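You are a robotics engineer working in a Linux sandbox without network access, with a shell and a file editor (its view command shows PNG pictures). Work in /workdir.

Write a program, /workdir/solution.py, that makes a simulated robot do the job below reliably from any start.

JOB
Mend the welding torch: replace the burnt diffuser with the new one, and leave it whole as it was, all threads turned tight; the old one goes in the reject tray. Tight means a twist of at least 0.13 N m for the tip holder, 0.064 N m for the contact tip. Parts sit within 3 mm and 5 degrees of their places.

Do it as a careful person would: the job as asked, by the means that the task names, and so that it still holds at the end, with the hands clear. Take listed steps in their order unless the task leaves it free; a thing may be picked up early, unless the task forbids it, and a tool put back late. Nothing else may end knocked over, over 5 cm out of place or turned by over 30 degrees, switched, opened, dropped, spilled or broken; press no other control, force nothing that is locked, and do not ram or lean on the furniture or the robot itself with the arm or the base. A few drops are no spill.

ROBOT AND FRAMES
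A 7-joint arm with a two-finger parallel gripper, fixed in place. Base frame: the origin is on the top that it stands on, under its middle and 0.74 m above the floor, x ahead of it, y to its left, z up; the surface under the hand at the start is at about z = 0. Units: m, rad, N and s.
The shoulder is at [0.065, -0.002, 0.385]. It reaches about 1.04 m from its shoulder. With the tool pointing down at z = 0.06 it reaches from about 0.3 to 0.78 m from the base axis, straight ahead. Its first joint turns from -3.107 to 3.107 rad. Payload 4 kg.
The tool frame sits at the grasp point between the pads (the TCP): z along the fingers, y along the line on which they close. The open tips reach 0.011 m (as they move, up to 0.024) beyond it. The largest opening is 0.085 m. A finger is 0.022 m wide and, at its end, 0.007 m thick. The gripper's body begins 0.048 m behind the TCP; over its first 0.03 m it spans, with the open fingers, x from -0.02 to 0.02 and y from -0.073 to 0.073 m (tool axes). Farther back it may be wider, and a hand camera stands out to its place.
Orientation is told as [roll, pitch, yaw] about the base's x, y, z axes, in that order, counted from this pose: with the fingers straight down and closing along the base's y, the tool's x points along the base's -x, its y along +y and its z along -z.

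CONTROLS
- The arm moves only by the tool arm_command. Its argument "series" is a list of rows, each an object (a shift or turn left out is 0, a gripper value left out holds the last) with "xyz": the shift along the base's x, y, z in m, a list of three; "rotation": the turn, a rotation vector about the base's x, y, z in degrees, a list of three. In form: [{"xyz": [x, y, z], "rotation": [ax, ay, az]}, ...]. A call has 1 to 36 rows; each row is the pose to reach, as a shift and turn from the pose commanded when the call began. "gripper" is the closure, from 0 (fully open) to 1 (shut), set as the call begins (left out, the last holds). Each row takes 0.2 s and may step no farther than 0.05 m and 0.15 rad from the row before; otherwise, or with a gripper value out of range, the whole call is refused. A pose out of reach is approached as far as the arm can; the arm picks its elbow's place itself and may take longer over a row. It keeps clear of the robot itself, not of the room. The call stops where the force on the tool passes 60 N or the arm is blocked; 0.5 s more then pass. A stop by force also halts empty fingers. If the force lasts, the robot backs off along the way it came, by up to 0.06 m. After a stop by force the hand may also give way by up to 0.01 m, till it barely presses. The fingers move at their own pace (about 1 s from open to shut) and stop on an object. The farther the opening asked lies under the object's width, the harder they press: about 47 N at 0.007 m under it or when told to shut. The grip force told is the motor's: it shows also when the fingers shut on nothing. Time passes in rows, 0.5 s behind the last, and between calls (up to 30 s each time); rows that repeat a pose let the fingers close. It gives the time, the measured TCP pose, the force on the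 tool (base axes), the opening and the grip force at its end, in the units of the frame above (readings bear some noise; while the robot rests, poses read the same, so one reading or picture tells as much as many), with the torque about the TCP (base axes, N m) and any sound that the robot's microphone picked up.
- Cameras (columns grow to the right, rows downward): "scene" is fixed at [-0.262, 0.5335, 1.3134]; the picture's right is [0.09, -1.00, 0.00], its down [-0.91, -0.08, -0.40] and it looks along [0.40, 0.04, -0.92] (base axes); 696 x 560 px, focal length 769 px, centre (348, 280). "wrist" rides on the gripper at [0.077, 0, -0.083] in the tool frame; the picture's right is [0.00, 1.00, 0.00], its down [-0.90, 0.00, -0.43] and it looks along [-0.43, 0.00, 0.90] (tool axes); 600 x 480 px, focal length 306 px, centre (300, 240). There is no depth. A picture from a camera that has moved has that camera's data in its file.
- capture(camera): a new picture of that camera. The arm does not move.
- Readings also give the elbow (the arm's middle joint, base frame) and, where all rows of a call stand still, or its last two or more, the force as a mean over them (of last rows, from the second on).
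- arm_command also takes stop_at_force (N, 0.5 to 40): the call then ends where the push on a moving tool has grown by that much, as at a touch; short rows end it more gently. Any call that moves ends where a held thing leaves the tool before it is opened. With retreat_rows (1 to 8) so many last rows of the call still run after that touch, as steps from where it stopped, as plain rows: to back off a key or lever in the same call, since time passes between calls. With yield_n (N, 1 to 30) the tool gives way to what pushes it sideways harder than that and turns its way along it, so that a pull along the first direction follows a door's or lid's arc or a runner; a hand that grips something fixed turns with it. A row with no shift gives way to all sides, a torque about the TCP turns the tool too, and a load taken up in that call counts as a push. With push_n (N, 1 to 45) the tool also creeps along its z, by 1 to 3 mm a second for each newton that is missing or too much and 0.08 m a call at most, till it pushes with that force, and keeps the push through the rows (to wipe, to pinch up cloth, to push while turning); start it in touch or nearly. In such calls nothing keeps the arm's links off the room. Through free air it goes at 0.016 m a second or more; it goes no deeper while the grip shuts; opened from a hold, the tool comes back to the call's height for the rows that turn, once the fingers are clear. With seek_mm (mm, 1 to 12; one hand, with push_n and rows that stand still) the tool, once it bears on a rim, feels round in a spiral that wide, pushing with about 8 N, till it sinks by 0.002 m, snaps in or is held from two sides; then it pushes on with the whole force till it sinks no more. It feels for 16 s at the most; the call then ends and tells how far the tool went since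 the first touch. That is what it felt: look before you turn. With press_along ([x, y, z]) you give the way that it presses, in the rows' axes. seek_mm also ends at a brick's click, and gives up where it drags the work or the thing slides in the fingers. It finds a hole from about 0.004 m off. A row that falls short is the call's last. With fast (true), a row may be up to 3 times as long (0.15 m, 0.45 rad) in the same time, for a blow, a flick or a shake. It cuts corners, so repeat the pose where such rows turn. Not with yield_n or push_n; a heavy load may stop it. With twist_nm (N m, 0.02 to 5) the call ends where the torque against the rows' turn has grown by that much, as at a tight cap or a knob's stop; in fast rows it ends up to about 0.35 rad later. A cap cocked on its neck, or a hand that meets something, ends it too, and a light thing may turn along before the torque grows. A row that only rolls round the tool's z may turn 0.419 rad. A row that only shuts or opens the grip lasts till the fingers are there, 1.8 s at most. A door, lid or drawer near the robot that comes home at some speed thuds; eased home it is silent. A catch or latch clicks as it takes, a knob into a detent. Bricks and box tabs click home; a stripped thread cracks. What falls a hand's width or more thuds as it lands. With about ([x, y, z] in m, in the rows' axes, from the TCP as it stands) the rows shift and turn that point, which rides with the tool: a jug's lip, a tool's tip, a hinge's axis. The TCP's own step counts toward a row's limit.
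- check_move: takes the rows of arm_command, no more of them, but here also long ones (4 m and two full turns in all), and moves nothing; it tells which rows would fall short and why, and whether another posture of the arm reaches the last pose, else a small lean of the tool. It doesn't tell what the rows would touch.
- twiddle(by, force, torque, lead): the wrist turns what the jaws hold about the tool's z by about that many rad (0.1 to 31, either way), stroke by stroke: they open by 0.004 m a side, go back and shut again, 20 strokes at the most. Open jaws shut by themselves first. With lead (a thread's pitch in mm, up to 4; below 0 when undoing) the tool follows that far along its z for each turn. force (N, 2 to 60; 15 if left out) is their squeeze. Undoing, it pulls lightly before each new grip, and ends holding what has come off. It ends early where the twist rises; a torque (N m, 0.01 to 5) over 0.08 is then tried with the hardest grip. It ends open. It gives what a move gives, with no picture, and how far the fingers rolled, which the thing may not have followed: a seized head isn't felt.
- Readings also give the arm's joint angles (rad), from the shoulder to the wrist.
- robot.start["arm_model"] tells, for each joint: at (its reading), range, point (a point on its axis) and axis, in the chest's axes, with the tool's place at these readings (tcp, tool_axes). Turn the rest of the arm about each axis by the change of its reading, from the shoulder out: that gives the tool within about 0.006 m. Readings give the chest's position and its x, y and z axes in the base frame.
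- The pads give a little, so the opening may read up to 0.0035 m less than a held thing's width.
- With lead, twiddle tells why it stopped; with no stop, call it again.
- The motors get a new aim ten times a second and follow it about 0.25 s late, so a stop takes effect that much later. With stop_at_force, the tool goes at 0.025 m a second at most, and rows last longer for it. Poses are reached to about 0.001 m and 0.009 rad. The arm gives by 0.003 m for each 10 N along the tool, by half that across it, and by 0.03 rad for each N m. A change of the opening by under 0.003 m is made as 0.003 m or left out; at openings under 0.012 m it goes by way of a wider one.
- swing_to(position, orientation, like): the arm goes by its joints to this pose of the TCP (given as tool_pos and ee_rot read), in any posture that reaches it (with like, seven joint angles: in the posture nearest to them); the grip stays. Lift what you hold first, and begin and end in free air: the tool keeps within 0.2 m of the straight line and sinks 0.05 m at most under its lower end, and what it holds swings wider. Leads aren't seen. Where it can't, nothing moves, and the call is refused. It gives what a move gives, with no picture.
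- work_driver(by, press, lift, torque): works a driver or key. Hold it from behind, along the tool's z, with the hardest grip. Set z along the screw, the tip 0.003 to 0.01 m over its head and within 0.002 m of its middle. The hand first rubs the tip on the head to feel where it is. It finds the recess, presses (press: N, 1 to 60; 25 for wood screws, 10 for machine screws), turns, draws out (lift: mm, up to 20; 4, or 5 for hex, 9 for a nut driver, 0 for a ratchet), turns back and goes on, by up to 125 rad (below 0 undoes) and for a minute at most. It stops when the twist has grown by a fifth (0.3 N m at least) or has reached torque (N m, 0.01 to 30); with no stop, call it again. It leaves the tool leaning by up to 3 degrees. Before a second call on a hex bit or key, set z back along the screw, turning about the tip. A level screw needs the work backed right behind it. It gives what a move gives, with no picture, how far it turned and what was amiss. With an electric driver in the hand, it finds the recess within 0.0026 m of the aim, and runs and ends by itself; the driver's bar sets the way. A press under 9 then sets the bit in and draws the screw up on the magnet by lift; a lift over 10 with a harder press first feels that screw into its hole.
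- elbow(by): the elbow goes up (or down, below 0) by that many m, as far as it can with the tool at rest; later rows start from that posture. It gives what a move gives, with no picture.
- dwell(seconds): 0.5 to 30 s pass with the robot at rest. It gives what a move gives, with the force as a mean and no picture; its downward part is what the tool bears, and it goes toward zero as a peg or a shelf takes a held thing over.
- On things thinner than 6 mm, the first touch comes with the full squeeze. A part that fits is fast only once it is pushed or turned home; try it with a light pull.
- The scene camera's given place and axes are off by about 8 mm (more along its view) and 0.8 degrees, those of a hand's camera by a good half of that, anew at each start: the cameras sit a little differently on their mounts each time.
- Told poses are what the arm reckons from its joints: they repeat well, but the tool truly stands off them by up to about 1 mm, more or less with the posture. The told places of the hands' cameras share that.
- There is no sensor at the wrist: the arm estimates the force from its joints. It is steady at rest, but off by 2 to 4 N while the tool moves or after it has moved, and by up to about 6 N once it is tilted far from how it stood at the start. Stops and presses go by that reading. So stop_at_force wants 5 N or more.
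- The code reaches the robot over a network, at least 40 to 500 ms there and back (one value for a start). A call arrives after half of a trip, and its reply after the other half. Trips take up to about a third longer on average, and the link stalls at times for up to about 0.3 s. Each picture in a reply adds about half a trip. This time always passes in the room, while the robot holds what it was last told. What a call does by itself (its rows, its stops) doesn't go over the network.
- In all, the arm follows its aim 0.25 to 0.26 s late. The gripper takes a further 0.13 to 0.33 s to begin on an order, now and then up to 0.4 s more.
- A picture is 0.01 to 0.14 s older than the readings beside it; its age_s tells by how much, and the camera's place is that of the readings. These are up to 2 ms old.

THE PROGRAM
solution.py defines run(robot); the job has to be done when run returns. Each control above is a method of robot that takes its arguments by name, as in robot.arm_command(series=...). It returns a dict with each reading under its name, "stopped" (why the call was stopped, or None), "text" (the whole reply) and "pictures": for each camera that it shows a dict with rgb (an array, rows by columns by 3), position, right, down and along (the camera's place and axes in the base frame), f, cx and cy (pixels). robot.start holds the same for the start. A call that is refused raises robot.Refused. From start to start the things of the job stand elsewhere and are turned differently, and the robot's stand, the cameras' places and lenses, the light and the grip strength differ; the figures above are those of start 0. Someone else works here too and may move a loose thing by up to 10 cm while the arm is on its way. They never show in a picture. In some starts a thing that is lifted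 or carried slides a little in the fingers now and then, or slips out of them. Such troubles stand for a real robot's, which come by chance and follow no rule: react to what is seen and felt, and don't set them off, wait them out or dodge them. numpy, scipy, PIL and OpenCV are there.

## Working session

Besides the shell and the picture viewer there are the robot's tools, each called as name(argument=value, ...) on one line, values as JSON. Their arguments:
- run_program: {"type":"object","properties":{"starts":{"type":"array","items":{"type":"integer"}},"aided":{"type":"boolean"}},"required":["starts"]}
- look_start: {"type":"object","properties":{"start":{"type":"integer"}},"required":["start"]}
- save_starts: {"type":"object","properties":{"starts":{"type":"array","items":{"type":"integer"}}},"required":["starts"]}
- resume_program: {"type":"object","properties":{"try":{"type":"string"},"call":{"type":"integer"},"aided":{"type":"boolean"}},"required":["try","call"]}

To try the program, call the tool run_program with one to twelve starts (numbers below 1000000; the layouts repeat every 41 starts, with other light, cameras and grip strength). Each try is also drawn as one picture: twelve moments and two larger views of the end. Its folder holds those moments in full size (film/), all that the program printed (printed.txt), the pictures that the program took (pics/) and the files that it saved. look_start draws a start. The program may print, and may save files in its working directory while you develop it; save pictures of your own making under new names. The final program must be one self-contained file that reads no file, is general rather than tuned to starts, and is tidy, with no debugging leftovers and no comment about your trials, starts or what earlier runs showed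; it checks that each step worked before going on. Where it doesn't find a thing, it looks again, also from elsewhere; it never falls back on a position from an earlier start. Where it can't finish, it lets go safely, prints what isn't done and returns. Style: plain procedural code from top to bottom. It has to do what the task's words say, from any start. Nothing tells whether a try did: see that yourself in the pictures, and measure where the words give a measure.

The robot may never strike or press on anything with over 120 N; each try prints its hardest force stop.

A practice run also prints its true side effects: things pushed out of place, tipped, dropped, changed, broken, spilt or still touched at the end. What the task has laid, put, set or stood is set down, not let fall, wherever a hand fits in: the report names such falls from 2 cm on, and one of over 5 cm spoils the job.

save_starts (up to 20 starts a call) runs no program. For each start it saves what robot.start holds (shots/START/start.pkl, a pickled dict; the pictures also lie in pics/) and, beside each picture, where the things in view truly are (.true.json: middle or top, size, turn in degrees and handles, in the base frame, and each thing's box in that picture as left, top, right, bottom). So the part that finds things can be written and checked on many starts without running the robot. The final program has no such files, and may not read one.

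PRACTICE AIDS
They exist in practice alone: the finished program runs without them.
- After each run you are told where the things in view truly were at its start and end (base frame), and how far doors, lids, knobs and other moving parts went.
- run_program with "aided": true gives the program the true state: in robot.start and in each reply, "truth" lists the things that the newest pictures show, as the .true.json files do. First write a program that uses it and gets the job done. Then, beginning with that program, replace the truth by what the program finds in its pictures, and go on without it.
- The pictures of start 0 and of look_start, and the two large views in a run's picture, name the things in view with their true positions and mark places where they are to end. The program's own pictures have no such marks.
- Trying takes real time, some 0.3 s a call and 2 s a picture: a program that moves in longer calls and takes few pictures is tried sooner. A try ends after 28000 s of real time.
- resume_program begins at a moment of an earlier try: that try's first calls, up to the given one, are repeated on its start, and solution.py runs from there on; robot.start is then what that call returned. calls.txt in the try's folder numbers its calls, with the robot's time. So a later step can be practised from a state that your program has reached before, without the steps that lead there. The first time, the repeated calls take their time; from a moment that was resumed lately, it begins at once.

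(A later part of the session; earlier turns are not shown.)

```bash
cd /workdir && cat src/00_head.py src/10_shapes.py src/20_camera.py src/45_things.py
```

```text
from contextlib import suppress
from itertools import combinations

import cv2
import numpy as np
from scipy.optimize import least_squares
from scipy.spatial.transform import Rotation

# The arm and the hand (m).
SHOULDER = np.array([0.06, 0.0, 0.385])
UPPER_ARM, FOREARM, WRIST_TO_TCP = 0.42, 0.314, 0.31
FULL_OPENING, FINGER_END = 0.085, 0.0235

# Ways of working (m, rad).
HIGH, HOVER, PLAY = 0.38, 0.06, 0.018
SWIVEL_LIMIT, TRIES = 2.4, 20
SWIVELS, LEANS = (0.0, 0.8, -0.8, 1.6, -1.6), (0.0, 0.2, -0.2, 0.35, -0.35, 0.5, -0.5)
QUARTER_TURNS = [(lean, lean - np.pi / 2) for lean in (0.67, 0.76, 0.57)]
LOOKOUTS = [(0, 0), (0.14, 0.14), (-0.14, 0.14), (-0.14, -0.14), (0.14, -0.14), (0, 0)]
CALIBRATION_VIEWS = [(HIGH, 0.0, (0, 0)), (0.33, 1.8, (0.03, 0)), (0.21, 1.8, (0, 0)), (0.21, 0.0, (0, 0)),
                     (0.28, 0.0, (0, 0.03)), (0.21, -1.8, (0, 0)), (0.33, -1.8, (-0.03, -0.03))]


# ---------------------------------------------------------------- shapes and clearance

def wrap(angle):
    return (angle + np.pi) % (2 * np.pi) - np.pi


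def turned(heading, lean=0.0):
    """Axes turned by heading about the vertical, then leant about their own y."""
    return Rotation.from_euler("ZY", [heading, lean]).as_matrix()


def tool_axes(pose):
    """The tool's axes at a pose: x, y, z, the heading of the camera's side, the hand's lean to that side."""
    return turned(pose[3], pose[4]) * [1, -1, -1]


def lattice(xs, ys, zs, step):
    """Points through a block, given by its three ranges."""
    ticks = [np.linspace(low, high, int(np.ceil(abs(high - low) / step)) + 1) for low, high in (xs, ys, zs)]
    return np.stack(np.meshgrid(*ticks), -1).reshape(-1, 3)


def outline(xs, ys, z, step=0.012):
    """Points round a level rectangle."""
    sides = [(xs, (y, y)) for y in ys] + [((x, x), ys) for x in xs]
    return np.vstack([lattice(along_x, along_y, (z, z), step) for along_x, along_y in sides])


def circle(radius, z, count=16):
    angles = np.arange(count) * 2 * np.pi / count
    return np.stack([radius * np.cos(angles), radius * np.sin(angles), 0 * angles + z], -1)


def finger_points(opening):
    """Points on the links of the finger at the tool's +y, link by link."""
    inner = opening / 2
    end = FINGER_END - 0.0125 * (opening / FULL_OPENING) ** 2.5
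    return [lattice((-0.011, 0.011), (inner, inner + 0.008), (end - 0.038, end), 0.006),
            lattice((-0.014, 0.014), (inner + 0.004, inner + 0.02), (end - 0.05, end - 0.03), 0.01),
            lattice((-0.02, 0.02), (inner + 0.004, inner + 0.032), (-0.048, end - 0.05), 0.01),
            lattice((-0.02, 0.02), (0, 0.064 + 0.1 * opening), (-0.095, -0.048), 0.014)]


def hand_points(opening):
    """Points on the fingers, the palm, the wrist and what they carry, in the tool's axes."""
    finger = np.vstack(finger_points(opening))
    palm = [circle(0.04 if z > -0.13 else 0.048, z, 20) for z in np.arange(-0.078, -0.34, -0.02)]
    fittings = [lattice((0.06, 0.1), (-0.02, 0.02), (-0.112, -0.072), 0.014),
                lattice((0.04, 0.06), (-0.01, 0.01), (-0.125, -0.095), 0.014),
                lattice((0.05, 0.09), (-0.046, 0.046), (-0.19, -0.135), 0.03),
                lattice((-0.065, -0.04), (-0.034, 0.034), (-0.135, -0.08), 0.016)]
    return np.vstack([finger, finger * [1, -1, 1]] + palm + fittings)


def solid(place, xs, ys, zs, rounding=0.0, lean=0.0):
    """A block with rounded edges, given by its ranges about a place (x, y, heading)."""
    low, high = np.array([xs, ys, zs], float).T
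    axes = turned(place[2], lean)
    return np.array([place[0], place[1], 0.0]) + axes @ (low + high) / 2, axes, (high - low) / 2, rounding


def corners(centre, axes, half, rounding):
    return centre + (lattice((-1, 1), (-1, 1), (-1, 1), 2) * (half + rounding)) @ axes.T


def distance(points, solids):
    """Each point's distance from the nearest solid; below zero inside one."""
    nearest = np.full(np.shape(points)[:-1], 1.0)
    for centre, axes, half, rounding in solids:
        beyond = np.abs((points - centre) @ axes) - half
        apart = np.linalg.norm(np.maximum(beyond, 0), axis=-1) + np.minimum(beyond.max(-1), 0)
        nearest = np.minimum(nearest, apart - rounding)
    return nearest


def clearance(poses, points, solids):
    """The least distance between the solids and points that ride with the tool through these poses."""
    return distance(np.array([pose[:3] + points @ tool_axes(pose).T for pose in poses]), solids).min()


def in_reach(pose):
    """Whether the arm, elbow up, takes this pose with room left in its elbow and wrist."""
    along = tool_axes(pose)[:, 2]
    to_wrist = pose[:3] - WRIST_TO_TCP * along - SHOULDER
    span = np.linalg.norm(to_wrist)
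    if not 0.26 < span < 0.715:
        return False
    rise = np.arcsin(to_wrist[2] / span) - np.arccos((span ** 2 + FOREARM ** 2 - UPPER_ARM ** 2) / (2 * span * FOREARM))
    forearm = turned(np.arctan2(to_wrist[1], to_wrist[0]), -rise)[:, 0]
    return forearm @ along > np.cos(1.95)

# ---------------------------------------------------------------- camera geometry

def make_shot(picture, mount=np.zeros(6), blockers=()):
    """A picture with its camera, whose told place mount corrects; blockers are point sets that hide the view."""
    left, _, right = np.linalg.svd(np.array([picture["right"], picture["down"], picture["along"]], float).T)
    shot = {"rgb": np.asarray(picture["rgb"], np.float32), "f": picture["f"],
            "centre": np.array([picture["cx"] - 0.5, picture["cy"] - 0.5]),
            "told": (np.array(picture["position"], float), left @ right), "blockers": list(blockers)}
    return remounted(shot, mount)


def remounted(shot, mount):
    """The shot with its camera shifted and turned (a rotation vector) from its told place."""
    origin, axes = shot["told"]
    return {**shot, "origin": origin + axes @ mount[:3], "axes": axes @ Rotation.from_rotvec(mount[3:]).as_matrix()}


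def project(shot, points):
    local = (np.asarray(points, float) - shot["origin"]) @ shot["axes"]
    return shot["centre"] + shot["f"] * local[..., :2] / np.maximum(local[..., 2:], 1e-4)


def sample(image, pixels):
    """The image's values at these pixels, interpolated; zero outside it."""
    grid = np.clip(pixels, -1e4, 1e4).astype(np.float32)
    flat = grid.reshape(-1, grid.shape[-2], 2)
    return cv2.remap(image, flat[..., 0], flat[..., 1], cv2.INTER_LINEAR).reshape(grid.shape[:-1])


def level_grid(centre, half, step):
    """Points of a level square about the centre, indexed [x, y]."""
    ticks = np.arange(-round(half / step), round(half / step) + 1) * step
    x, y = np.meshgrid(ticks, ticks, indexing="ij")
    return np.asarray(centre, float) + np.stack([x, y, 0 * x], -1)


def crossing(sightings):
    """The point nearest to the rays of these (shot, point) sightings, and how far the worst ray misses it."""
    rays = [(shot["origin"], (point - shot["origin"]) / np.linalg.norm(point - shot["origin"])) for shot, point in sightings]
    across = [np.eye(3) - np.outer(way, way) for _, way in rays]
    point = np.linalg.lstsq(sum(across), sum(a @ origin for a, (origin, _) in zip(across, rays)), rcond=None)[0]
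    return point, max(np.linalg.norm(a @ (point - origin)) for a, (origin, _) in zip(across, rays))



def on_line(shot, seen, start, along):
    """The point of a line (start, unit direction) that is nearest to the shot's ray through a point, and how near."""
    ray = seen - shot["origin"]
    depth, station = np.linalg.lstsq(np.stack([ray, -along], 1), start - shot["origin"], rcond=None)[0]
    return start + station * along, np.linalg.norm(shot["origin"] + depth * ray - start - station * along)
# ---------------------------------------------------------------- what the things look like

def slab_clues(colour, xs, ys, top):
    """Clues for a low rectangular thing of one colour that stands free on the bench."""
    def rim(grown, levels):
        return np.vstack([outline(np.add(xs, [-grown, grown]), np.add(ys, [-grown, grown]), z) for z in levels])
    return [(colour, 1.0, rim(-0.003, [top])), (colour, -1.0, rim(0.006, [0, top])), ("bench", 0.5, rim(0.018, [0]))]


def on_sheet(along, up):
    """Points on the leaflet's leaning face, by their ranges along its foot and up its slope."""
    return lattice((0, 0), along, up, 0.02) @ turned(0.0, SHEET_LEAN).T - [0.02, 0, 0]


SHEET_LEAN = np.radians(30)
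THINGS = {
    "torch": {
        "clues": [("metal", 1.0, lattice((0, 0), (0, 0), (0.1, 0.165), 0.008)),
                  ("black", 0.5, lattice((0.045, 0.09), (-0.012, 0.012), (0.026, 0.026), 0.012))]
                 + slab_clues("blue", (-0.03, 0.114), (-0.035, 0.035), 0.01),
        "solids": [((-0.03, 0.114), (-0.035, 0.035), (-0.01, 0.01)), ((0.017, 0.058), (-0.021, 0.021), (0.02, 0.081), 0.0, 0.66),
                   ((-0.04, 0.017), (0, 0), (0.058, 0.058), 0.0125, 0.62), ((0, 0), (0, 0), (0.075, 0.1), 0.015),
                   ((0, 0), (0, 0), (0.1, 0.134), 0.005)]},
    "tray": {
        "clues": [("orange", 0.5, circle(0.03, 0.006))] + slab_clues("metal", (-0.065, 0.065), (-0.05, 0.05), 0.03),
        "solids": [((-0.065, 0.065), (y, y), (0, 0.027), 0.004) for y in (-0.048, 0.048)]
                  + [((x, x), (-0.05, 0.05), (0, 0.027), 0.004) for x in (-0.063, 0.063)]},
    "peg block": {
        "clues": [("blue", 0.5, circle(0.01, 0.01))] + slab_clues("blue", (-0.05, 0.05), (-0.022, 0.022), 0.01),
        "solids": [((-0.05, 0.05), (-0.022, 0.022), (-0.01, 0.01))]
                  + [((x, x), (0, 0), (0, 0.018), 0.005) for x in (-0.025, 0.025)]},
    "tip block": {
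        "clues": [("blue", 0.5, circle(0.013, 0.014))] + slab_clues("blue", (-0.022, 0.022), (-0.022, 0.022), 0.014),
        "solids": [((-0.022, 0.022), (-0.022, 0.022), (-0.01, 0.014))]},
    "leaflet": {
        "clues": [("white", 0.2, on_sheet((-0.01, 0.01), (0.03, 0.05))),
                  ("white", 1.0, on_sheet((-0.2, 0.2), (0.007, 0.007))),
                  ("bench", 1.0, lattice((-0.034, -0.034), (-0.2, 0.2), (0, 0), 0.02))]
                 + [("white", weight, on_sheet((y, y), (0.01, 0.2)))
                    for y, weight in ((-0.222, -0.3), (-0.203, 0.4), (0.203, 0.4), (0.222, -0.3))],
        "solids": [((-0.018, 0.13), (-0.212, 0.212), (-0.012, 0.3), 0.0, SHEET_LEAN)]},
}

STAND = solid((0, 0, 0), (-0.12, 0.15), (-0.13, 0.22), (0, 0.1))

# Heights count from a part's foot. A profile lists stretches (from, to, radius). The fingertips end at grip on a standing
# part and at waist on a lying one. On the torch, seat is the foot's level; merely slipped on, a part is proud by so much,
# and by clear it is well off. The top face has round edges (radius, tone that rises outward across it, weight), and is
# taken as seen where its two marks add up to sure.
DIFFUSER = {"height": 0.018, "width": 0.02, "profile": [(0, 0.018, 0.01)], "grip": 0.0045, "waist": 0.0095,
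            "seat": 0.111, "proud": 0.0, "clear": 0.045}
PARTS = {
    "nozzle": {"height": 0.086, "width": 0.028,
               "profile": [(0, 0.02, 0.014), (0.02, 0.062, 0.014), (0.062, 0.076, 0.013), (0.076, 0.086, 0.0108)],
               "grip": 0.0465, "waist": 0.04, "seat": 0.09, "proud": 0.002, "clear": 0.105, "colour": "metal",
               "face": [(0.008, (1, 0, 0), 1.0)], "heel": [(0.0125, (1, 0, 0), 1.0)], "sure": 1.5},
    "tip holder": {"height": 0.048, "width": 0.017, "profile": [(0, 0.022, 0.0095), (0.022, 0.048, 0.0052)],
                   "grip": 0.0045, "waist": 0.0095, "seat": 0.129, "proud": 0.008, "clear": 0.045, "colour": "metal",
                   "face": [(0.0035, (-1.5, 0.8, 0), 0.55), (0.0007, (1.5, 0, 0), 0.45)], "sure": 1.22},
    "new diffuser": {**DIFFUSER, "colour": "white",
                     "face": [(0.01, (-0.4, -0.3, -0.3), 0.5), (0.0053, (0.4, 0.3, 0.3), 0.5)], "sure": 1.02},
    "burnt diffuser": {**DIFFUSER, "colour": "black"},
}

# The height of a diffuser's gas holes, the tip holder's pitch, the opening that tells a grip across the corners of its
# hexagon, and the tool's level for gripping the contact tip.
GAS_HOLES, PITCH, ACROSS_CORNERS, TIP_GRIP = 0.011, 0.00125, 0.018, 0.179


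def part_points(name):
    """Points on a part's skin, in its own axes."""
    return np.vstack([circle(radius, z, 12) for low, high, radius in PARTS[name]["profile"]
                      for z in np.linspace(low, high, int((high - low) / 0.012) + 2)])


def lying_clues(name, level):
    """Clues for a part that lies on its side on this level, its waist at the place and its top toward the heading."""
    part = PARTS[name]

    def skin(stations, radius, angles):
        return np.array([[station - part["waist"], radius * np.sin(angle), level + part["width"] / 2 + radius * np.cos(angle)]
                         for station in stations for angle in angles])

    back, flanks = np.linspace(-0.7, 0.7, 5), (-np.pi / 2, np.pi / 2)
    stretches = [(np.linspace(low + 0.0012, high - 0.0012, 7), radius) for low, high, radius in part["profile"]]
    inside = np.vstack([skin(stations, radius, back) for stations, radius in stretches])
    sides = np.vstack([skin(stations, radius - 0.0012, flanks) for stations, radius in stretches])
    beside = np.vstack([skin(stations, radius + 0.002, flanks) for stations, radius in stretches])
    beyond = np.vstack([skin([-0.0015], stretches[0][1], back), skin([part["height"] + 0.0015], stretches[-1][1], back)])
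    return [(part["colour"], 0.1, circle(0.003, level + part["width"] - 0.001, 6)), (part["colour"], 1.0, inside),
            (part["colour"], 0.3, sides), ("bench", -0.3, sides), (part["colour"], -0.6, beside), (part["colour"], -0.4, beyond)]
```

```bash
cd /workdir && cat src/50_arm.py src/70_handle.py
```

```text
# ---------------------------------------------------------------- moving and looking

class Setback(Exception):
    """A step went wrong, and may be tried again."""


class Unfinished(Exception):
    """The job can't be carried on."""


job = {}


def azimuth(point):
    return np.arctan2(point[1] - SHOULDER[1], point[0] - SHOULDER[0])


def upright(point, z, swivel=0.0):
    """The pose that points down over this point, with the camera turned by swivel from the outward side."""
    return np.array([point[0], point[1], z, azimuth(point) + swivel, 0.0])


def raised(pose, by):
    return pose + [0, 0, by, 0, 0]


def backed(pose, by):
    """The pose drawn back along the fingers."""
    return pose - [*(by * tool_axes(pose)[:, 2]), 0, 0]


def note(reply, aim=None):
    """Takes in a reply's readings and where the tool was sent; gives why the call was stopped, or ''."""
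    tcp, axes = np.array(reply["tool_pos"]), Rotation.from_euler("xyz", reply["ee_rot"]).as_matrix() * [-1, 1, -1]
    rough = azimuth(tcp) + reply["joint angles"][6]
    heading = rough + wrap(np.arctan2(-axes[0, 1], axes[1, 1]) + np.pi - rough)
    arrived = aim is not None and not reply["stopped"] and np.linalg.norm(aim - tcp) < 0.002
    job.update(reply=reply, axes=axes, width=reply["grip_width"], aim=0.75 * aim + 0.25 * tcp if arrived else tcp,
               pose=np.array([*tcp, heading, np.arctan2(-axes[2, 0], -axes[2, 2])]))
    return reply["stopped"] or ""


def command(rows, **options):
    """Runs arm rows; a part that has left the fingers is a setback."""
    stopped = note(job["robot"].arm_command(series=rows, **options), job["aim"] + rows[-1].get("xyz", 0.0))
    held = job["held"]
    if held and (job["width"] < held["width"] - 0.004 or "left the tool" in stopped):
        job["held"], job["parts"][held["name"]] = None, None
        job["last seen"][held["name"]] = job["pose"][:3]
        raise Setback(f"the {held['name']} slipped out of the fingers")
    return stopped


def rows_to(poses):
    return [{"xyz": (pose[:3] - job["aim"]).tolist(),
             "rotation": Rotation.from_matrix(tool_axes(pose) @ job["axes"].T).as_rotvec(degrees=True).tolist()}
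            for pose in poses]


def glide(poses, pace=0.04, **options):
    """Moves straight from pose to pose, pace metres a row at most, and gives why it was stopped."""
    path = []
    for start, end in zip([job["pose"]] + poses, poses):
        change = end - start
        count = int(np.ceil(max(np.linalg.norm(change[:3]) / pace, np.linalg.norm(change[3:]) / 0.12, 1)))
        path += [start + change * (i + 1) / count for i in range(count)]
    rows = rows_to(path[:24])
    stopped = command(rows + rows[-1:], **options)
    return stopped if stopped or len(path) <= 24 else glide(path[24:], 1.1 * pace, **options)


def move(poses, pace=0.035):
    """Moves through free air; being stopped or falling short is a setback."""
    stopped = glide(poses, pace)
    short = job["pose"] - poses[-1]
    if stopped or np.linalg.norm(short[:3]) > 0.01 or abs(short[4]) > 0.06:
        raise Setback(f"the arm did not get through ({stopped or 'it fell short'})")


def lower(goal, pace=0.002):
    """Goes gently down to the goal or to a touch, and tells whether it touched."""
    last = 1.0
    while glide([goal], pace, stop_at_force=6):
        if job["pose"][2] > last - 0.0007:
            return True
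        last, pace = job["pose"][2], 0.0015
    return job["pose"][2] > goal[2] + 0.0015


def set_fingers(opening):
    closure = float(np.clip(1 - opening / FULL_OPENING, 0, 1))
    note(job["robot"].arm_command(series=[{"xyz": [0, 0, 0]}], gripper=closure), job["aim"])


def back_off():
    """Draws the hand out along its fingers, far enough to clear the torch; empty fingers loosen first."""
    if not job["held"]:
        set_fingers(job["width"] + 0.008)
    if job["pose"][2] < 0.26:
        move([backed(job["pose"], 0.015 + PARTS[job["held"]["name"]]["clear"] if job["held"] else 0.07)], 0.012)


def obstacles(without=None):
    """The solids of everything that is known to stand about, but for one part."""
    solids = [STAND] + job["walls"]
    solids += [solid(place, *shape) for name, place in job["things"].items() for shape in THINGS[name]["solids"]]
    for name, lie in job["parts"].items():
        if lie is not None and name != without:
            for low, high, radius in PARTS[name]["profile"]:
                half = np.array([0.7 * radius, 0.7 * radius, (high - low) / 2 - 0.3 * radius])
                solids.append((lie["foot"] + lie["axes"][:, 2] * (low + high) / 2, lie["axes"], half, 0.3 * radius))
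    return solids


def held_points():
    """Points on the held part, in the tool's axes."""
    held = job["held"]
    return held["foot"] + part_points(held["name"]) @ held["axes"].T if held else np.zeros((0, 3))


def moving_points():
    return np.vstack([hand_points(job["width"]), held_points()])


def raise_elbow():
    """Brings the elbow back up where it has swung out to one side."""
    wrist = job["pose"][:3] - WRIST_TO_TCP * job["axes"][:, 2]
    if abs((job["reply"]["elbow"] - SHOULDER) @ turned(azimuth(wrist))[:, 1]) > 0.13:
        note(job["robot"].elbow(by=0.3), job["aim"])


def travel(goal, floor=0.0):
    """Goes to the goal round the base, above the floor level and any loose part, and no higher than it takes."""
    raise_elbow()
    start, points, solids = job["pose"], moving_points(), obstacles()
    if np.linalg.norm(goal[:2] - start[:2]) > 0.04:
        floor = max(floor, PARTS["nozzle"]["height"] + 0.012 + points[:, 2].max())
    count = int(max(np.linalg.norm(goal[:3] - start[:3]) / 0.025, np.linalg.norm(goal[3:] - start[3:]) / 0.115)) + 2
    path = np.linspace(start, goal, count)
    out = path[1:-1, :2] - SHOULDER[:2]
    path[1:-1, :2] += out * np.maximum(0.28 / np.linalg.norm(out, axis=1, keepdims=True) - 1, 0)
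    margin = min(0.02, 0.7 * clearance([start, goal], points, solids))
    for level in np.arange(max(floor, min(start[2], goal[2])), 0.6, 0.02):
        path[:, 2] = np.linspace(max(start[2], level), max(goal[2], level), count)
        if level > 0.34 or clearance(path, points, solids) >= margin:
            break
    move(list(path) + [goal])


def arm_takes(poses):
    """Whether the robot says that it reaches these poses, coming from above the first."""
    reply = job["robot"].check_move(series=rows_to([upright(poses[0], max(poses[0][2], 0.2))] + poses))
    return "would fall short" not in reply


def torch_blockers():
    """The torch's tall pieces, which hide what is behind them."""
    shapes = THINGS["torch"]["solids"][1:3] + [((-0.013, 0.013), (-0.013, 0.013), (0.075, 0.177))]
    return [corners(*solid(job["things"]["torch"], *shape)) for shape in shapes]


def look(blockers=()):
    """A picture from the wrist camera."""
    picture = job["robot"].capture(camera="wrist")["pictures"]["wrist"]
    links = [job["pose"][:3] + link * [1, side, 1] @ job["axes"].T for link in finger_points(job["width"]) for side in (1, -1)]
    return make_shot(picture, job["mount"], links + list(blockers))


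def look_round(point, z):
    """Pictures of a point from three sides, taken from the level z or as near to it as there is room."""
    shots, points, solids = [], moving_points(), obstacles()
    home = job["things"]["torch"][:2]
    side = np.sign(job["pose"][3] - azimuth(job["pose"])) or 1.0
    for swivel in (1.4 * side, 0.0, -1.4 * side):
        poses = [upright(point[:2] + share * (home - point[:2]), z + rise, swivel)
                 for share in np.arange(0, 1.01, 0.1) for rise in np.arange(0, 0.13, 0.02)]
        poses.sort(key=lambda pose: pose[2] + 1.5 * np.linalg.norm(pose[:2] - point[:2]))
        roomy = (pose for pose in poses if in_reach(pose) and clearance([pose], points, solids) > 0.025)
        travel(next((pose for pose in roomy if arm_takes([pose])), upright(home, 0.3, swivel)))
        shots.append(look(torch_blockers()))
    return shots


# ---------------------------------------------------------------- picking up and setting down

def pose_at(tips, level, heading, lean):
    """The pose whose fingertips end at this point, or as much higher as keeps them off the level."""
    pose = np.array([tips[0], tips[1], max(tips[2], level + 0.0028 + 0.011 * abs(np.sin(lean))), heading, lean])
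    pose[:3] -= FINGER_END * tool_axes(pose)[:, 2]
    return pose


def headings(point, base, count):
    """So many headings evenly round from the base, those that turn the camera outward at this point first."""
    swivels = wrap(base - azimuth(point) + 2 * np.pi * np.arange(count) / count)
    return [azimuth(point) + swivel for swivel in sorted(swivels, key=abs)]


def standing_grips(name, lie):
    """Ways to grip a part that is on end; one that is upside down is to be laid on its side."""
    part, inverted = PARTS[name], lie["axes"][2, 2] < 0
    base = lie["foot"] - [0, 0, part["height"] * inverted]
    ways = headings(base, job["flats"], 6) if name == "tip holder" else headings(base, azimuth(base), 24)
    leans = ([QUARTER_TURNS[0], QUARTER_TURNS[0][::-1]] if inverted else []) + [(lean, lean) for lean in LEANS]
    return [(pose_at(base + turned(way) @ [aside * lean, 0, part["grip"]], base[2], way, lean), part["width"], then)
            for aside in (0.0, 0.012) for lean, then in leans for way in ways]


def raising_grips(name, lie):
    """Ways to grip a lying part aslant, so that a quarter turn of the hand stands it up."""
    part, foot, axis = PARTS[name], lie["foot"], lie["axes"][:, 2]
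    level, ahead = foot[2] - part["width"] / 2, np.arctan2(axis[1], axis[0])
    tips, found = foot + axis * part["waist"] - [0, 0, 0.006], []
    for leans in QUARTER_TURNS:
        for way in headings(foot, ahead, 2):
            first, then = leans if np.cos(way - ahead) > 0 else leans[::-1]
            found.append((pose_at(tips, level, way, first), part["width"], then))
    return found


def shifting_grips(name, lie):
    """Ways to grip a lying part so as to lay it down elsewhere: across it, low or high, or by its ends."""
    part, foot, axis = PARTS[name], lie["foot"], lie["axes"][:, 2]
    level, ahead = foot[2] - part["width"] / 2, np.arctan2(axis[1], axis[0])
    stations = [part["waist"], 0.012, 0.058] if name == "nozzle" else [part["waist"]]
    found = [(pose_at(foot + axis * station - [0, 0, 0.006], floor, way, lean), part["width"], lean)
             for floor in (level, foot[2] - 0.004) for station in stations for lean in LEANS for way in headings(foot, ahead, 2)]
    if name != "nozzle":
        found += [(pose_at(foot + axis * part["height"] / 2 - [0, 0, 0.006], level, way, lean), part["height"], lean)
                  for lean in LEANS for way in headings(foot, ahead + np.pi / 2, 2)]
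    return found


def on_end(lie):
    return abs(lie["axes"][2, 2]) > 0.7


def has_room(pose, points, solids, room):
    """Whether the hand gets to a pose, down and then along the fingers, with this much room; not where it has failed."""
    hover = backed(pose, HOVER)
    way = [backed(pose, by) for by in (0.008, 0.018, 0.03, 0.045)] + [raised(hover, by) for by in (0, 0.02, 0.04, 0.08, 0.13)]
    return (abs(pose[3] - azimuth(pose)) < SWIVEL_LIMIT and in_reach(pose) and in_reach(hover)
            and not any(np.all(np.abs(pose - other) < [0.01, 0.01, 0.01, 0.2, 0.05]) for other in job["failed"])
            and clearance([pose], points, solids) >= room and clearance(way, points, solids) >= room
            and arm_takes([hover, pose]))


def plan_grip(name, lie):
    """The best grip with room for the fingers: its pose, the width gripped, the lean to set down in, the opening."""
    solids = obstacles(name)
    if on_end(lie):
        grips = standing_grips(name, lie)
    else:
        grips = (raising_grips(name, lie) if "face" in PARTS[name] else []) + shifting_grips(name, lie)
    for play, room in ((PLAY, 0.0035), (0.012, 0.0025), (0.008, 0.0015), (0.006, 0.0)):
        points = {width: hand_points(width + play) for width in {grip[1] for grip in grips}}
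        for pose, width, lean in grips:
            if has_room(pose, points[width], solids, room):
                return pose, width, lean, width + play
    job["failed"].clear()
    raise Setback(f"there is no room for the hand round the {name}")


def take_over(name, lie):
    """Notes that the part, lying so, now rides with the fingers."""
    job["parts"][name] = None
    job["held"] = {"name": name, "width": job["width"], "foot": job["axes"].T @ (lie["foot"] - job["pose"][:3]),
                   "axes": job["axes"].T @ lie["axes"], "lean": 0.0}


def close_on(name, lie, width):
    """Shuts the fingers on a part, and tells whether it is between them."""
    set_fingers(width - 0.007)
    if abs(job["width"] - width) < 0.0035:
        take_over(name, lie)
    return job["held"] is not None


def held_at(pose):
    """How the held part lies when the tool is at this pose."""
    return {"foot": pose[:3] + tool_axes(pose) @ job["held"]["foot"], "axes": tool_axes(pose) @ job["held"]["axes"]}


def let_go():
    """Opens the fingers round the held part, and notes where it is left."""
    name = job["held"]["name"]
    remember(name, held_at(job["pose"]))
    job["held"] = None
    if name == "tip holder":
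        job["flats"] = job["pose"][3] + (np.pi / 6 if job["width"] > ACROSS_CORNERS else 0)
    set_fingers(job["width"] + PLAY)


def lift(name, lie):
    """Lifts a loose part, and tells whether it is held upright and in line with the fingers."""
    pose, width, lean, opening = plan_grip(name, lie)
    job["robot"].note("grip", pose, width, lean, opening)
    stands = lie["axes"][2, 2] > 0.7
    job["failed"].append(pose)
    set_fingers(opening)
    travel(backed(pose, HOVER))
    if stands:
        top = measure(look(), lie["foot"] + [0, 0, PARTS[name]["height"]], name, 0.006)
        if top is None:
            raise Setback(f"the {name} is no longer where it was")
        pose[:2] += top[:2] - lie["foot"][:2]
        lie["foot"][:2] = top[:2]
    move([backed(pose, 0.04)])
    if lower(pose, 0.003):
        raise Setback(f"the fingers met something beside the {name}")
    if not close_on(name, lie, width):
        raise Setback(f"the fingers missed the {name}")
    job["failed"].clear()
    job["held"]["lean"] = lean
    move([raised(pose, 0.003), raised(backed(pose, HOVER), 0.003)], 0.012)
    return stands and lean == 0


def rest_pose(spot, lean, swivel=0.0):
    """The pose in which the held part rests on this spot."""
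    pose = pose_at(spot, -1.0, azimuth(spot) + swivel, lean)
    pose[2] = spot[2] - (held_points() @ tool_axes(pose)[2]).min()
    return pose


def set_down(pose):
    """Lowers the held part at this pose till it rests, lets go and draws back."""
    job["failed"].append(pose)
    travel(raised(pose, HOVER))
    move([raised(pose, 0.02)], 0.01)
    if not lower(raised(pose, -0.016)):
        raise Setback(f"the {job['held']['name']} found nothing to rest on")
    job["failed"].clear()
    let_go()
    move([backed(pose, HOVER)], 0.012)


def set_down_here():
    """Lowers the held part straight down till it rests, and lets go."""
    lower(raised(job["pose"], -job["pose"][2]), 0.004)
    let_go()


def handy(name, lie, points, solids):
    """Whether a part that is left so stands, or can be stood up with one grip."""
    return on_end(lie) or any(has_room(pose, points, solids, 0.01) for pose, _, _ in raising_grips(name, lie)[:2])


def park():
    """Sets the held part down on a bare spot of the bench, near the torch and with room all round."""
    name, lean = job["held"]["name"], job["held"]["lean"]
    torch, points, solids = job["things"]["torch"], hand_points(job["width"] + PLAY), obstacles()
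    spots = level_grid([torch[0], torch[1], 0], 0.3, 0.02).reshape(-1, 3)
    spots = spots[agreement(job["survey"], [("bench", 1.0, np.vstack([circle(0.03, 0), circle(0.08, 0)]))], spots) > 0.7]
    spots = spots[np.abs(np.linalg.norm(spots[:, :2] - SHOULDER[:2], axis=1) - 0.45) < 0.13]
    spots = spots[distance(spots + [0, 0, 0.01], solids) > 0.06]
    others = [lie["foot"][:2] for lie in job["parts"].values() if lie] + [torch[:2]]
    apart = np.min([np.linalg.norm(spots[:, :2] - other, axis=1) for other in others], 0)
    spots = spots[np.argsort(np.linalg.norm(spots[:, :2] - job["pose"][:2], axis=1) + 5 * np.maximum(0.13 - apart, 0))]
    for room in (0.035, 0.015):
        for pose in (rest_pose(spot, lean, swivel) for spot in spots for swivel in SWIVELS):
            if has_room(pose, points, solids, room) and handy(name, held_at(pose), points, solids):
                set_down(pose)
                return
    raise Unfinished(f"there is no free spot for the {name}")


def pick_up(name):
    """Gets a part plumb into the fingers, by way of setting it down better where it lies awkwardly."""
    for _ in range(5):
        if lift(name, find(name)):
            return
        park()
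    raise Setback(f"the {name} would not stand")


def find_tray():
    """Looks for the tray afresh, from over its last place and then from round about."""
    centre = job["things"].pop("tray", job["things"]["torch"])
    for shift in LOOKOUTS:
        if "tray" in update_things(look_round(centre[:2] + shift, 0.24)):
            return job["things"]["tray"]
    raise Unfinished("the reject tray was not found")


def check_tray(shot):
    """Makes sure that the tray's rim, as far as it is in view, is where it was found."""
    rim, tray = THINGS["tray"]["clues"][1][2], job["things"]["tray"]
    seen, coloured = (agreement([shot], [(mask, 1.0, rim)], tray[None])[0] for mask in ("seen", "metal"))
    job["robot"].note("tray", seen, coloured)
    if coloured < 0.7 * seen:
        raise Setback("the reject tray is not where it was seen")


def in_tray(point):
    tray = find_tray()
    return np.all(np.abs((point - tray) @ turned(tray[2]))[:2] < [0.06, 0.045])


def discard():
    """Sets the held part down in the near half of the tray, and checks that it is seen there."""
    name, tray = job["held"]["name"], find_tray()
    points, solids = hand_points(job["width"] + PLAY), obstacles()
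    spot = [tray[0], tray[1], 0.004] - turned(azimuth(tray))[:, 0] * 0.02
    poses = (rest_pose(spot, -lean, swivel) for lean in np.arange(0, 0.8, 0.1) for swivel in SWIVELS)
    pose = next((pose for pose in poses if has_room(pose, points, solids, 0.003)), None)
    if pose is None:
        raise Unfinished("the reject tray is out of reach")
    travel(raised(pose, HOVER))
    check_tray(look())
    set_down(pose)
    shot, middle = look(), job["last seen"][name]
    check_tray(shot)
    dark = agreement([shot], [(PARTS[name]["colour"], 1.0, circle(0.007, middle[2]))], middle[None])[0]
    job["robot"].note("dark", dark)
    if dark < 0.3:
        raise Setback(f"the {name} is not seen in the tray")
```

```bash
cd /workdir && cat src/60_find.py src/80_torch.py src/90_run.py
```

```text
# ---------------------------------------------------------------- finding things and parts

def find_torch():
    """Finds the torch roughly: in the scene picture, or else with the hand drawn in and turned about."""
    shots = [make_shot(job["robot"].capture(camera="scene")["pictures"]["scene"])]
    for swivel in (1.5, 0.0, -1.5, None):
        place, score = max((fit_clues([shot], THINGS["torch"]["clues"], (0, 0), 0.9) for shot in shots), key=lambda fit: fit[1])
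        if score > (0.78 if swivel is not None else 0.6):
            job["things"]["torch"] = place
            return
        if swivel is not None:
            travel(upright(SHOULDER + 0.29 * turned(azimuth(job["pose"]))[:, 0], HIGH + 0.05, swivel), HIGH)
            shots = [make_shot(job["robot"].capture(camera="scene")["pictures"]["scene"]), look()]
    raise Unfinished("the torch was not found")


def calibrate():
    """Sights the nozzle's mouth from many sides, which gives the camera's true mount and the torch's axis."""
    nozzle = PARTS["nozzle"]
    mouth = np.array([*job["things"]["torch"][:2], nozzle["seat"] + nozzle["height"]])
    shots, sightings = [], []
    for z, swivel, shift in CALIBRATION_VIEWS:
        travel(upright(mouth[:2] + shift, z, swivel), min(z, job["pose"][2]))
        shots.append(look())
        centre = measure(shots[-1], mouth, "nozzle", 0.025 if sightings else 0.06)
        if centre is not None:
            mouth = mouth if sightings else centre
            sightings.append((shots[-1], project(shots[-1], centre)))
        elif not sightings:
            raise Setback("the nozzle was not seen on the torch")

    def misses(guess):
        pixels = [project(remounted(shot, guess[:6]), [*guess[6:], mouth[2]]) - seen for shot, seen in sightings]
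        return np.concatenate(pixels + [60 * guess[:3], 40 * guess[3:6]])

    fit = least_squares(misses, np.r_[np.zeros(6), mouth[:2]], x_scale=0.001, loss="soft_l1")
    if len(sightings) < 6 or np.abs(fit.fun[:-6]).max() > 1.5:
        raise Setback("the sightings of the nozzle don't agree")
    job["mount"] = fit.x[:6]
    shots = [remounted(shot, job["mount"]) for shot in shots if shot["origin"][2] > 0.33]
    heading = fit_clues([dict(shot) for shot in shots], THINGS["torch"]["clues"], fit.x[6:], 0.01)[0][2]
    job["things"]["torch"] = np.array([*fit.x[6:], heading])
    job["survey"] = [{**shot, "blockers": shot["blockers"] + torch_blockers()} for shot in shots]


def find_walls():
    """Takes the bench's edges behind the leaflet for walls."""
    torch = job["things"]["torch"]
    grid = level_grid([torch[0], torch[1], 0], 0.7, 0.01)
    bench = agreement(job["survey"], [("bench", 1.0, circle(0.01, 0, 4))], grid.reshape(-1, 3)).reshape(grid.shape[:2])
    bench = cv2.morphologyEx(np.uint8(bench > 0.6), cv2.MORPH_OPEN, np.ones((3, 3), np.uint8))
    hull = cv2.approxPolyDP(cv2.convexHull(np.float32(grid[bench > 0][:, :2])), 0.01, True)[:, 0]
    back = job["things"]["leaflet"][2] if "leaflet" in job["things"] else torch[2] - np.pi / 2
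    edges = [(*end, np.arctan2(start[0] - end[0], end[1] - start[1])) for start, end in zip(hull, np.roll(hull, -1, 0))]
    job["walls"] = [solid(edge, (0, 1), (-2, 2), (0, 2)) for edge in edges if abs(wrap(edge[2] - back)) < 0.7]


def update_things(shots):
    """Looks for the loose things whose places are in view or unknown, and gives the names of those seen."""
    found = []
    for name in ("tray", "peg block", "tip block", "leaflet"):
        clues, place = THINGS[name]["clues"], job["things"].get(name)
        if place is None or agreement(shots, [("seen", 1.0, clues[1][2])], place[None])[0] > 0.85:
            place, score = fit_clues(shots, clues, *((job["things"]["torch"], 0.45) if place is None else (place, 0.13)))
            if score > 0.62:
                job["things"][name] = place
                found.append(name)
    return found


def standing(foot, heading=0.0):
    """How a part lies: the middle of its foot, and axes whose z runs from there to its top."""
    return {"foot": np.array(foot, float), "axes": turned(heading)}


def end_for_end(name, lie):
    return {"foot": lie["foot"] + PARTS[name]["height"] * lie["axes"][:, 2], "axes": lie["axes"] * [1, -1, -1]}


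def measure(shot, guess, name, reach, end="face"):
    """The centre of the part's upper end on the guess's level, or None where it isn't seen."""
    face = PARTS[name][end]
    centre, score = spot_face(shot, np.array(guess, float), face, reach)
    centre, radii, share = fit_face(shot, centre, face)
    sized = all(abs(radius - edge[0]) < 0.0011 for radius, edge in zip(radii, face))
    job["robot"].note("measure", name, round(score + share, 2), radii)
    return centre if sized and score + share > PARTS[name]["sure"] else None


def likely_spots(shots, name, centre):
    """Spots about the centre, on the torch's side of the robot, that show a lone patch of the part's colour."""
    part, torch = PARTS[name], job["things"]["torch"]
    clues = [(part["colour"], 1.0, circle(0.35 * part["width"], 0.014, 8)),
             (part["colour"], -1.5, circle(0.6 * part["height"] + 0.014, 0.01)), ("bench", 0.3, circle(0.07, 0))]
    spots = level_grid([centre[0], centre[1], 0], 0.4, 0.004).reshape(-1, 3)
    spots = spots[(spots @ turned(azimuth(torch))[:, 0] > 0.1) & (np.linalg.norm(spots, axis=1) < 0.9)]
    spots = spots[agreement(shots, clues[:1], spots) > 0.3]
    taken = [shape for shape in obstacles(name) if shape[0][2] > 0.012]
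    if part["colour"] == "metal" and "tray" in job["things"]:
        taken.append(solid(job["things"]["tray"], (-0.075, 0.075), (-0.06, 0.06), (0, 0.03)))
    spots = spots[distance(spots + [0, 0, 0.015], taken) > 0.002]
    scores, found = agreement(shots, clues, spots) if len(spots) else [], []
    for index in np.argsort(scores)[::-1]:
        if scores[index] > 0.3 and all(np.linalg.norm(spots[index] - spot) > 0.03 for spot in found):
            found.append(spots[index])
    return found[:4]


def right_way_round(shots, lie, doubt):
    """The diffuser's lie, end for end where its gas holes show nearer the other end beyond this doubt (0 to 1)."""
    axis, ring = lie["axes"][:, 2], circle(1.0, 0.0, 120) @ lie["axes"].T
    other = end_for_end("new diffuser", lie)
    bands = np.array([lie["foot"] + GAS_HOLES * axis, other["foot"] - GAS_HOLES * axis])[:, None] + ring * DIFFUSER["width"] / 2
    darker = []
    for shot in shots:
        sight, pixels = np.cross(axis, np.cross(shot["origin"] - lie["foot"], axis)), project(shot, bands)
        visible = (ring @ sight > 0.55 * np.linalg.norm(sight)) & (sample(colours(shot)["seen"], pixels).min(0) == 1)
        here, there = np.log(10 + sample(shot["rgb"][..., 1], pixels))[:, visible]
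        darker += list(here - there - np.median(here - there)) if visible.any() else []
    job["robot"].note("holes", np.sum(np.power(darker, 3)) / np.sum(np.abs(darker) ** 3))
    return other if np.sum(np.power(darker, 3)) > doubt * np.sum(np.abs(darker) ** 3) else lie


def seen_standing(shots, name, spot):
    """How the part stands near the spot, by its upper end in two pictures or more, or None."""
    height = PARTS[name]["height"]
    for end in (end for end in ("face", "heel") if end in PARTS[name]):
        sightings = [(shot, measure(shot, [spot[0], spot[1], height + 0.004], name, 0.03, end)) for shot in shots]
        sightings = [(shot, centre) for shot, centre in sightings if centre is not None]
        for some in [*combinations(sightings, 3), *combinations(sightings, 2)]:
            top, miss = crossing(some)
            job["robot"].note("standing?", name, end, top, miss, len(some))
            if miss < 0.0006 * len(some) and -0.003 < top[2] - height < 0.018:
                lie = standing([top[0], top[1], max(top[2] - height, 0)])
                return lie if end == "face" else end_for_end(name, lie)
    return None


def seen_lying(shots, name, spot):
    """How the part lies on its side near the spot, or None."""
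    part, fits = PARTS[name], []
    for level in (0.0, 0.005, 0.01):
        clues = lying_clues(name, level)
        place, score = fit_clues(shots, clues, spot, 0.04, 0.004)
        reversed_place = place + (part["height"] - 2 * part["waist"]) * turned(place[2])[:, 0] + [0, 0, np.pi]
        fits += [(place, score, level), (*refine(shots, clues, reversed_place, 0.004), level)]
    place, score, level = max(fits, key=lambda fit: fit[1])
    job["robot"].note("lying?", name, place, score, level, [round(fit[1], 2) for fit in fits])
    if score < (0.68 if "face" in part else 0.55):
        return None
    axes = turned(place[2], np.pi / 2)
    return {"foot": [place[0], place[1], level + part["width"] / 2] - part["waist"] * axes[:, 2], "axes": axes}


def examine(name, spot):
    """Looks closely at a spot, and gives how the part stands or lies there, or None."""
    shots = look_round(spot, 0.125)
    update_things(shots)
    stands = seen_standing(shots, name, spot)
    lie = stands or seen_lying(shots, name, spot)
    if lie and name == "new diffuser":
        return right_way_round(shots, lie, 0.7 if stands else 0.0)
    return lie


def remember(name, lie):
    job["parts"][name] = lie
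    job["last seen"][name] = lie["foot"] + lie["axes"][:, 2] * PARTS[name]["waist"]


def find(name):
    """Finds a loose part: where it was last seen, else near there, else from lookouts all round."""
    last, lie = job["last seen"].get(name), job["parts"].get(name)
    centre = job["things"]["torch"] if last is None else last
    spots = likely_spots(job["survey"], name, centre) if last is None else [last] if lie else []
    job["parts"][name], empty = None, []
    for shift in LOOKOUTS + [None]:
        for spot in spots:
            if sum(np.linalg.norm(spot[:2] - other[:2]) < 0.02 for other in empty) < 2:
                lie = examine(name, spot)
                if lie:
                    remember(name, lie)
                    return lie
                empty.append(spot)
        if shift is not None:
            shots = look_round(centre[:2] + shift, 0.3)
            update_things(shots)
            spots = likely_spots(shots, name, centre[:2] + shift)
            job["robot"].note("spots", np.round(spots, 3).tolist())
    raise Unfinished(f"the {name} was not found")

# ---------------------------------------------------------------- work on the torch

def seated(name, rise=0.0):
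    """How a part stands when it is home on the torch, or so far above that."""
    return standing([*job["things"]["torch"][:2], PARTS[name]["seat"] + rise])


def seat_pose(name, heading=None):
    """The pose in which the fingers close on a part that is home on the torch."""
    foot = seated(name)["foot"]
    return pose_at(foot + [0, 0, PARTS[name]["grip"]], 0.0, azimuth(foot) if heading is None else heading, 0.0)


def grip_on_torch(name):
    """Shuts the fingers round a part's place on the torch, a hexagon by its flats; tells whether the part is there."""
    hexagon, width = name == "tip holder", PARTS[name]["width"]
    pose = seat_pose(name, headings(job["things"]["torch"], job["flats"], 6)[0] if hexagon else None)
    set_fingers(width + PLAY)
    travel(raised(pose, 0.07))
    move([raised(pose, 0.05)])
    if lower(pose, 0.004):
        raise Setback(f"the fingers met something on the way down to the {name}")
    close_on(name, seated(name), width)
    for turn in (0.35, -0.35):
        if hexagon and job["held"] and job["width"] > ACROSS_CORNERS:
            let_go()
            move([pose + [0, 0, 0, turn, 0]])
            close_on(name, seated(name), width)
    return job["held"] is not None


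def twiddle(z, **options):
    """One call of twiddle; unless the part came off, the open hand is then set on the torch's axis at the level z."""
    job["held"] = None
    stopped = note(job["robot"].twiddle(**options))
    if "come off" not in stopped:
        move([np.array([*job["things"]["torch"][:2], z, job["pose"][3], 0.0])])
    return stopped


def unscrew_holder():
    name, seat = "tip holder", seat_pose("tip holder")[2]
    for turns in range(1, 12):
        if "come off" in twiddle(seat + PITCH * min(turns, 6), by=-2 * np.pi, force=30, lead=-1000 * PITCH):
            take_over(name, seated(name, job["pose"][2] - seat))
            return
    raise Setback("the tip holder did not come off its thread")


def get_off_torch(name):
    """Takes a part off the torch, if it may be there; tells whether it is then in the fingers."""
    lie = job["parts"][name]
    if not job["held"] and (lie is None or lie["foot"][2] > 0.08):
        if grip_on_torch(name):
            if name == "tip holder":
                unscrew_holder()
            move([raised(seat_pose(name, job["pose"][3]), PARTS[name]["clear"])], 0.008)
        else:
            job["parts"][name] = None
            back_off()
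    return job["held"] is not None


def put_aside(name):
    """Takes a part off the torch and stands it on the bench, or else finds where it has fallen."""
    if get_off_torch(name):
        park()
    else:
        find(name)


def reject(name):
    """Gets a part into the reject tray, from the torch or from wherever it has fallen."""
    if not get_off_torch(name):
        find(name)
        if in_tray(job["last seen"][name]):
            return
        lift(name, find(name))
    discard()


def slide_in_hand(name):
    """How far the held part has slid along the fingers toward their tips, by where its top face is seen."""
    part, along = PARTS[name], job["axes"][:, 2]
    top = job["pose"][:3] + along * (FINGER_END + part["grip"] - part["height"])
    shot = look()
    centre = measure(shot, top, name, 0.011)
    if centre is not None:
        point, miss = on_line(shot, centre, top, along)
        job["robot"].note("slide", (point - top) @ along, miss)
        if miss < 0.002 and abs((point - top) @ along) < 0.007:
            return (point - top) @ along
    raise Setback(f"the {name} sat askew in the fingers")


def slip_over(name):
    """Fetches a part and lowers it over the torch, feeling its way where it catches, till it is on."""
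    part = PARTS[name]
    if get_off_torch(name):
        park()
    pick_up(name)
    travel(raised(seat_pose(name), part["clear"]))
    pose = raised(seat_pose(name), slide_in_hand(name))
    move([raised(pose, part["clear"] - 0.01)], 0.006)
    if not lower(raised(pose, -0.008), 0.003):
        raise Setback(f"the {name} found no seat")
    for _ in range(4):
        job["robot"].note("touch", job["pose"][:3] - pose[:3])
        if job["pose"][2] - pose[2] < part["proud"] + 0.005:
            break
        command([{"xyz": [0, 0, 0]}] * 3, push_n=8, seek_mm=4)
    if job["pose"][2] - pose[2] > part["proud"] + 0.005 or np.linalg.norm(job["pose"][:2] - pose[:2]) > 0.0025:
        raise Setback(f"the {name} did not go on")


def rise_on_torch(name):
    """How far above its seat the part's top face is seen on the torch's axis, or None."""
    top = seated(name, PARTS[name]["height"])["foot"]
    for swivel in (0.0, 1.2, -1.2):
        travel(upright(top, top[2] + 0.045, swivel))
        shot = look()
        centre = measure(shot, top + [0, 0, 0.004], name, 0.01)
        if centre is not None:
            point, miss = on_line(shot, centre, top, np.array([0, 0, 1.0]))
            job["robot"].note("rise", point[2] - top[2], miss)
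            if miss < 0.002:
                return point[2] - top[2]
    return None


def leave_seated(name, tolerance):
    """Rises from the part and checks that it sits home."""
    remember(name, seated(name))
    move([raised(seat_pose(name, job["pose"][3]), 0.06)], 0.012)
    rise = rise_on_torch(name)
    if rise is None or not -0.003 < rise < tolerance:
        raise Setback(f"the {name} is not on its seat")


def fit_diffuser(name):
    slip_over(name)
    let_go()
    leave_seated(name, 0.002)


def screw_on(name):
    """Starts the tip holder on its thread and turns it till the twist says that it is tight."""
    seat = seat_pose(name)[2]
    slip_over(name)
    for turns in range(1, 12):
        if "torque" in twiddle(seat + PITCH * max(6 - turns, 0), by=2 * np.pi, force=30, lead=1000 * PITCH, torque=0.3):
            leave_seated(name, 0.0015)
            return
    raise Setback(f"the {name} did not come tight")


def tighten(name):
    """Turns the contact tip till its twist rises, and nips it up with the fingers shut hard."""
    pose = upright(job["things"]["torch"], TIP_GRIP)
    set_fingers(0.03)
    travel(raised(pose, 0.03))
    move([pose], 0.012)
    if not any("torque" in twiddle(TIP_GRIP, by=np.pi, force=30, lead=1.0, torque=0.12) for _ in range(8)):
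        raise Setback(f"the {name} did not come tight")
    set_fingers(0.0)
    command([{"rotation": [0, 0, -2.0 * step]} for step in range(1, 16)])
    job["robot"].note("nip", job["reply"]["ft_torque"])
    set_fingers(0.03)
    move([raised(job["pose"], 0.04)], 0.012)


def push_on(name):
    """Slips the nozzle on and pushes it, little by little, till it snaps home."""
    slip_over(name)
    rest, free, pushed = job["pose"][2], job["reply"]["force"][2], 0.0
    while pushed < 0.02 and job["reply"]["force"][2] - free < 40 and "snap" not in job["reply"]["text"]:
        command([{"xyz": [0, 0, -0.001]}, {"xyz": [0, 0, -0.002]}, {"xyz": [0, 0, -0.002]}])
        pushed += 0.002
    snapped, back = "snap" in job["reply"]["text"], pushed - (rest - job["pose"][2])
    command([{"xyz": [0, 0, back * step / 4]} for step in range(1, 5)])
    let_go()
    leave_seated(name, 0.002 if snapped else 0.0007)

# ---------------------------------------------------------------- the job

def survey(name):
    """Finds the torch and what stands round it, and makes sure that the new part is there."""
    find_torch()
    calibrate()
    update_things(job["survey"])
    find_walls()
    job["robot"].note("things", job["things"], [(w[0][:2] - 0.5 * w[1][:2, 0], w[1][:2, 0]) for w in job["walls"]])
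    job["flats"] = job["things"]["torch"][2] + np.pi / 2
    for part in ("burnt diffuser", "tip holder", "nozzle"):
        remember(part, seated(part))
    find(name)


STEPS = [(survey, "new diffuser", "find the torch and the new diffuser"),
         (put_aside, "nozzle", "pull the nozzle off"),
         (put_aside, "tip holder", "unscrew the tip holder"),
         (reject, "burnt diffuser", "put the burnt diffuser in the reject tray"),
         (fit_diffuser, "new diffuser", "fit the new diffuser"),
         (screw_on, "tip holder", "screw the tip holder on tight"),
         (tighten, "contact tip", "tighten the contact tip"),
         (push_on, "nozzle", "push the nozzle on")]


def persist(step, name):
    """Runs a step, again after each setback."""
    for attempt in range(TRIES):
        try:
            if attempt:
                back_off()
            step(name)
            return
        except (Setback, job["robot"].Refused) as setback:
            print(f"Setback: {setback}.")
    raise Unfinished("it kept going wrong")


def stand_down():
    """Leaves off safely: what is held is set down, on a free spot or else right below, and the hand draws back."""
    for way_out in (back_off, park, set_down_here, back_off):
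        if job["held"] or way_out is back_off:
            with suppress(Setback, Unfinished, job["robot"].Refused):
                way_out()


def run(robot):
    job.clear()
    job.update({"robot": robot, "mount": np.zeros(6), "held": None, "things": {}, "parts": {}, "last seen": {},
                "walls": [], "failed": []})
    note(robot.start)
    for index, (step, name, _) in enumerate(STEPS):
        try:
            persist(step, name)
        except Unfinished as reason:
            stand_down()
            print(f"Stopped: {reason}. Not done: " + "; ".join(words for _, _, words in STEPS[index:]) + ".")
            return
    stand_down()
    print("The torch is mended, and the burnt diffuser is in the reject tray.")
```

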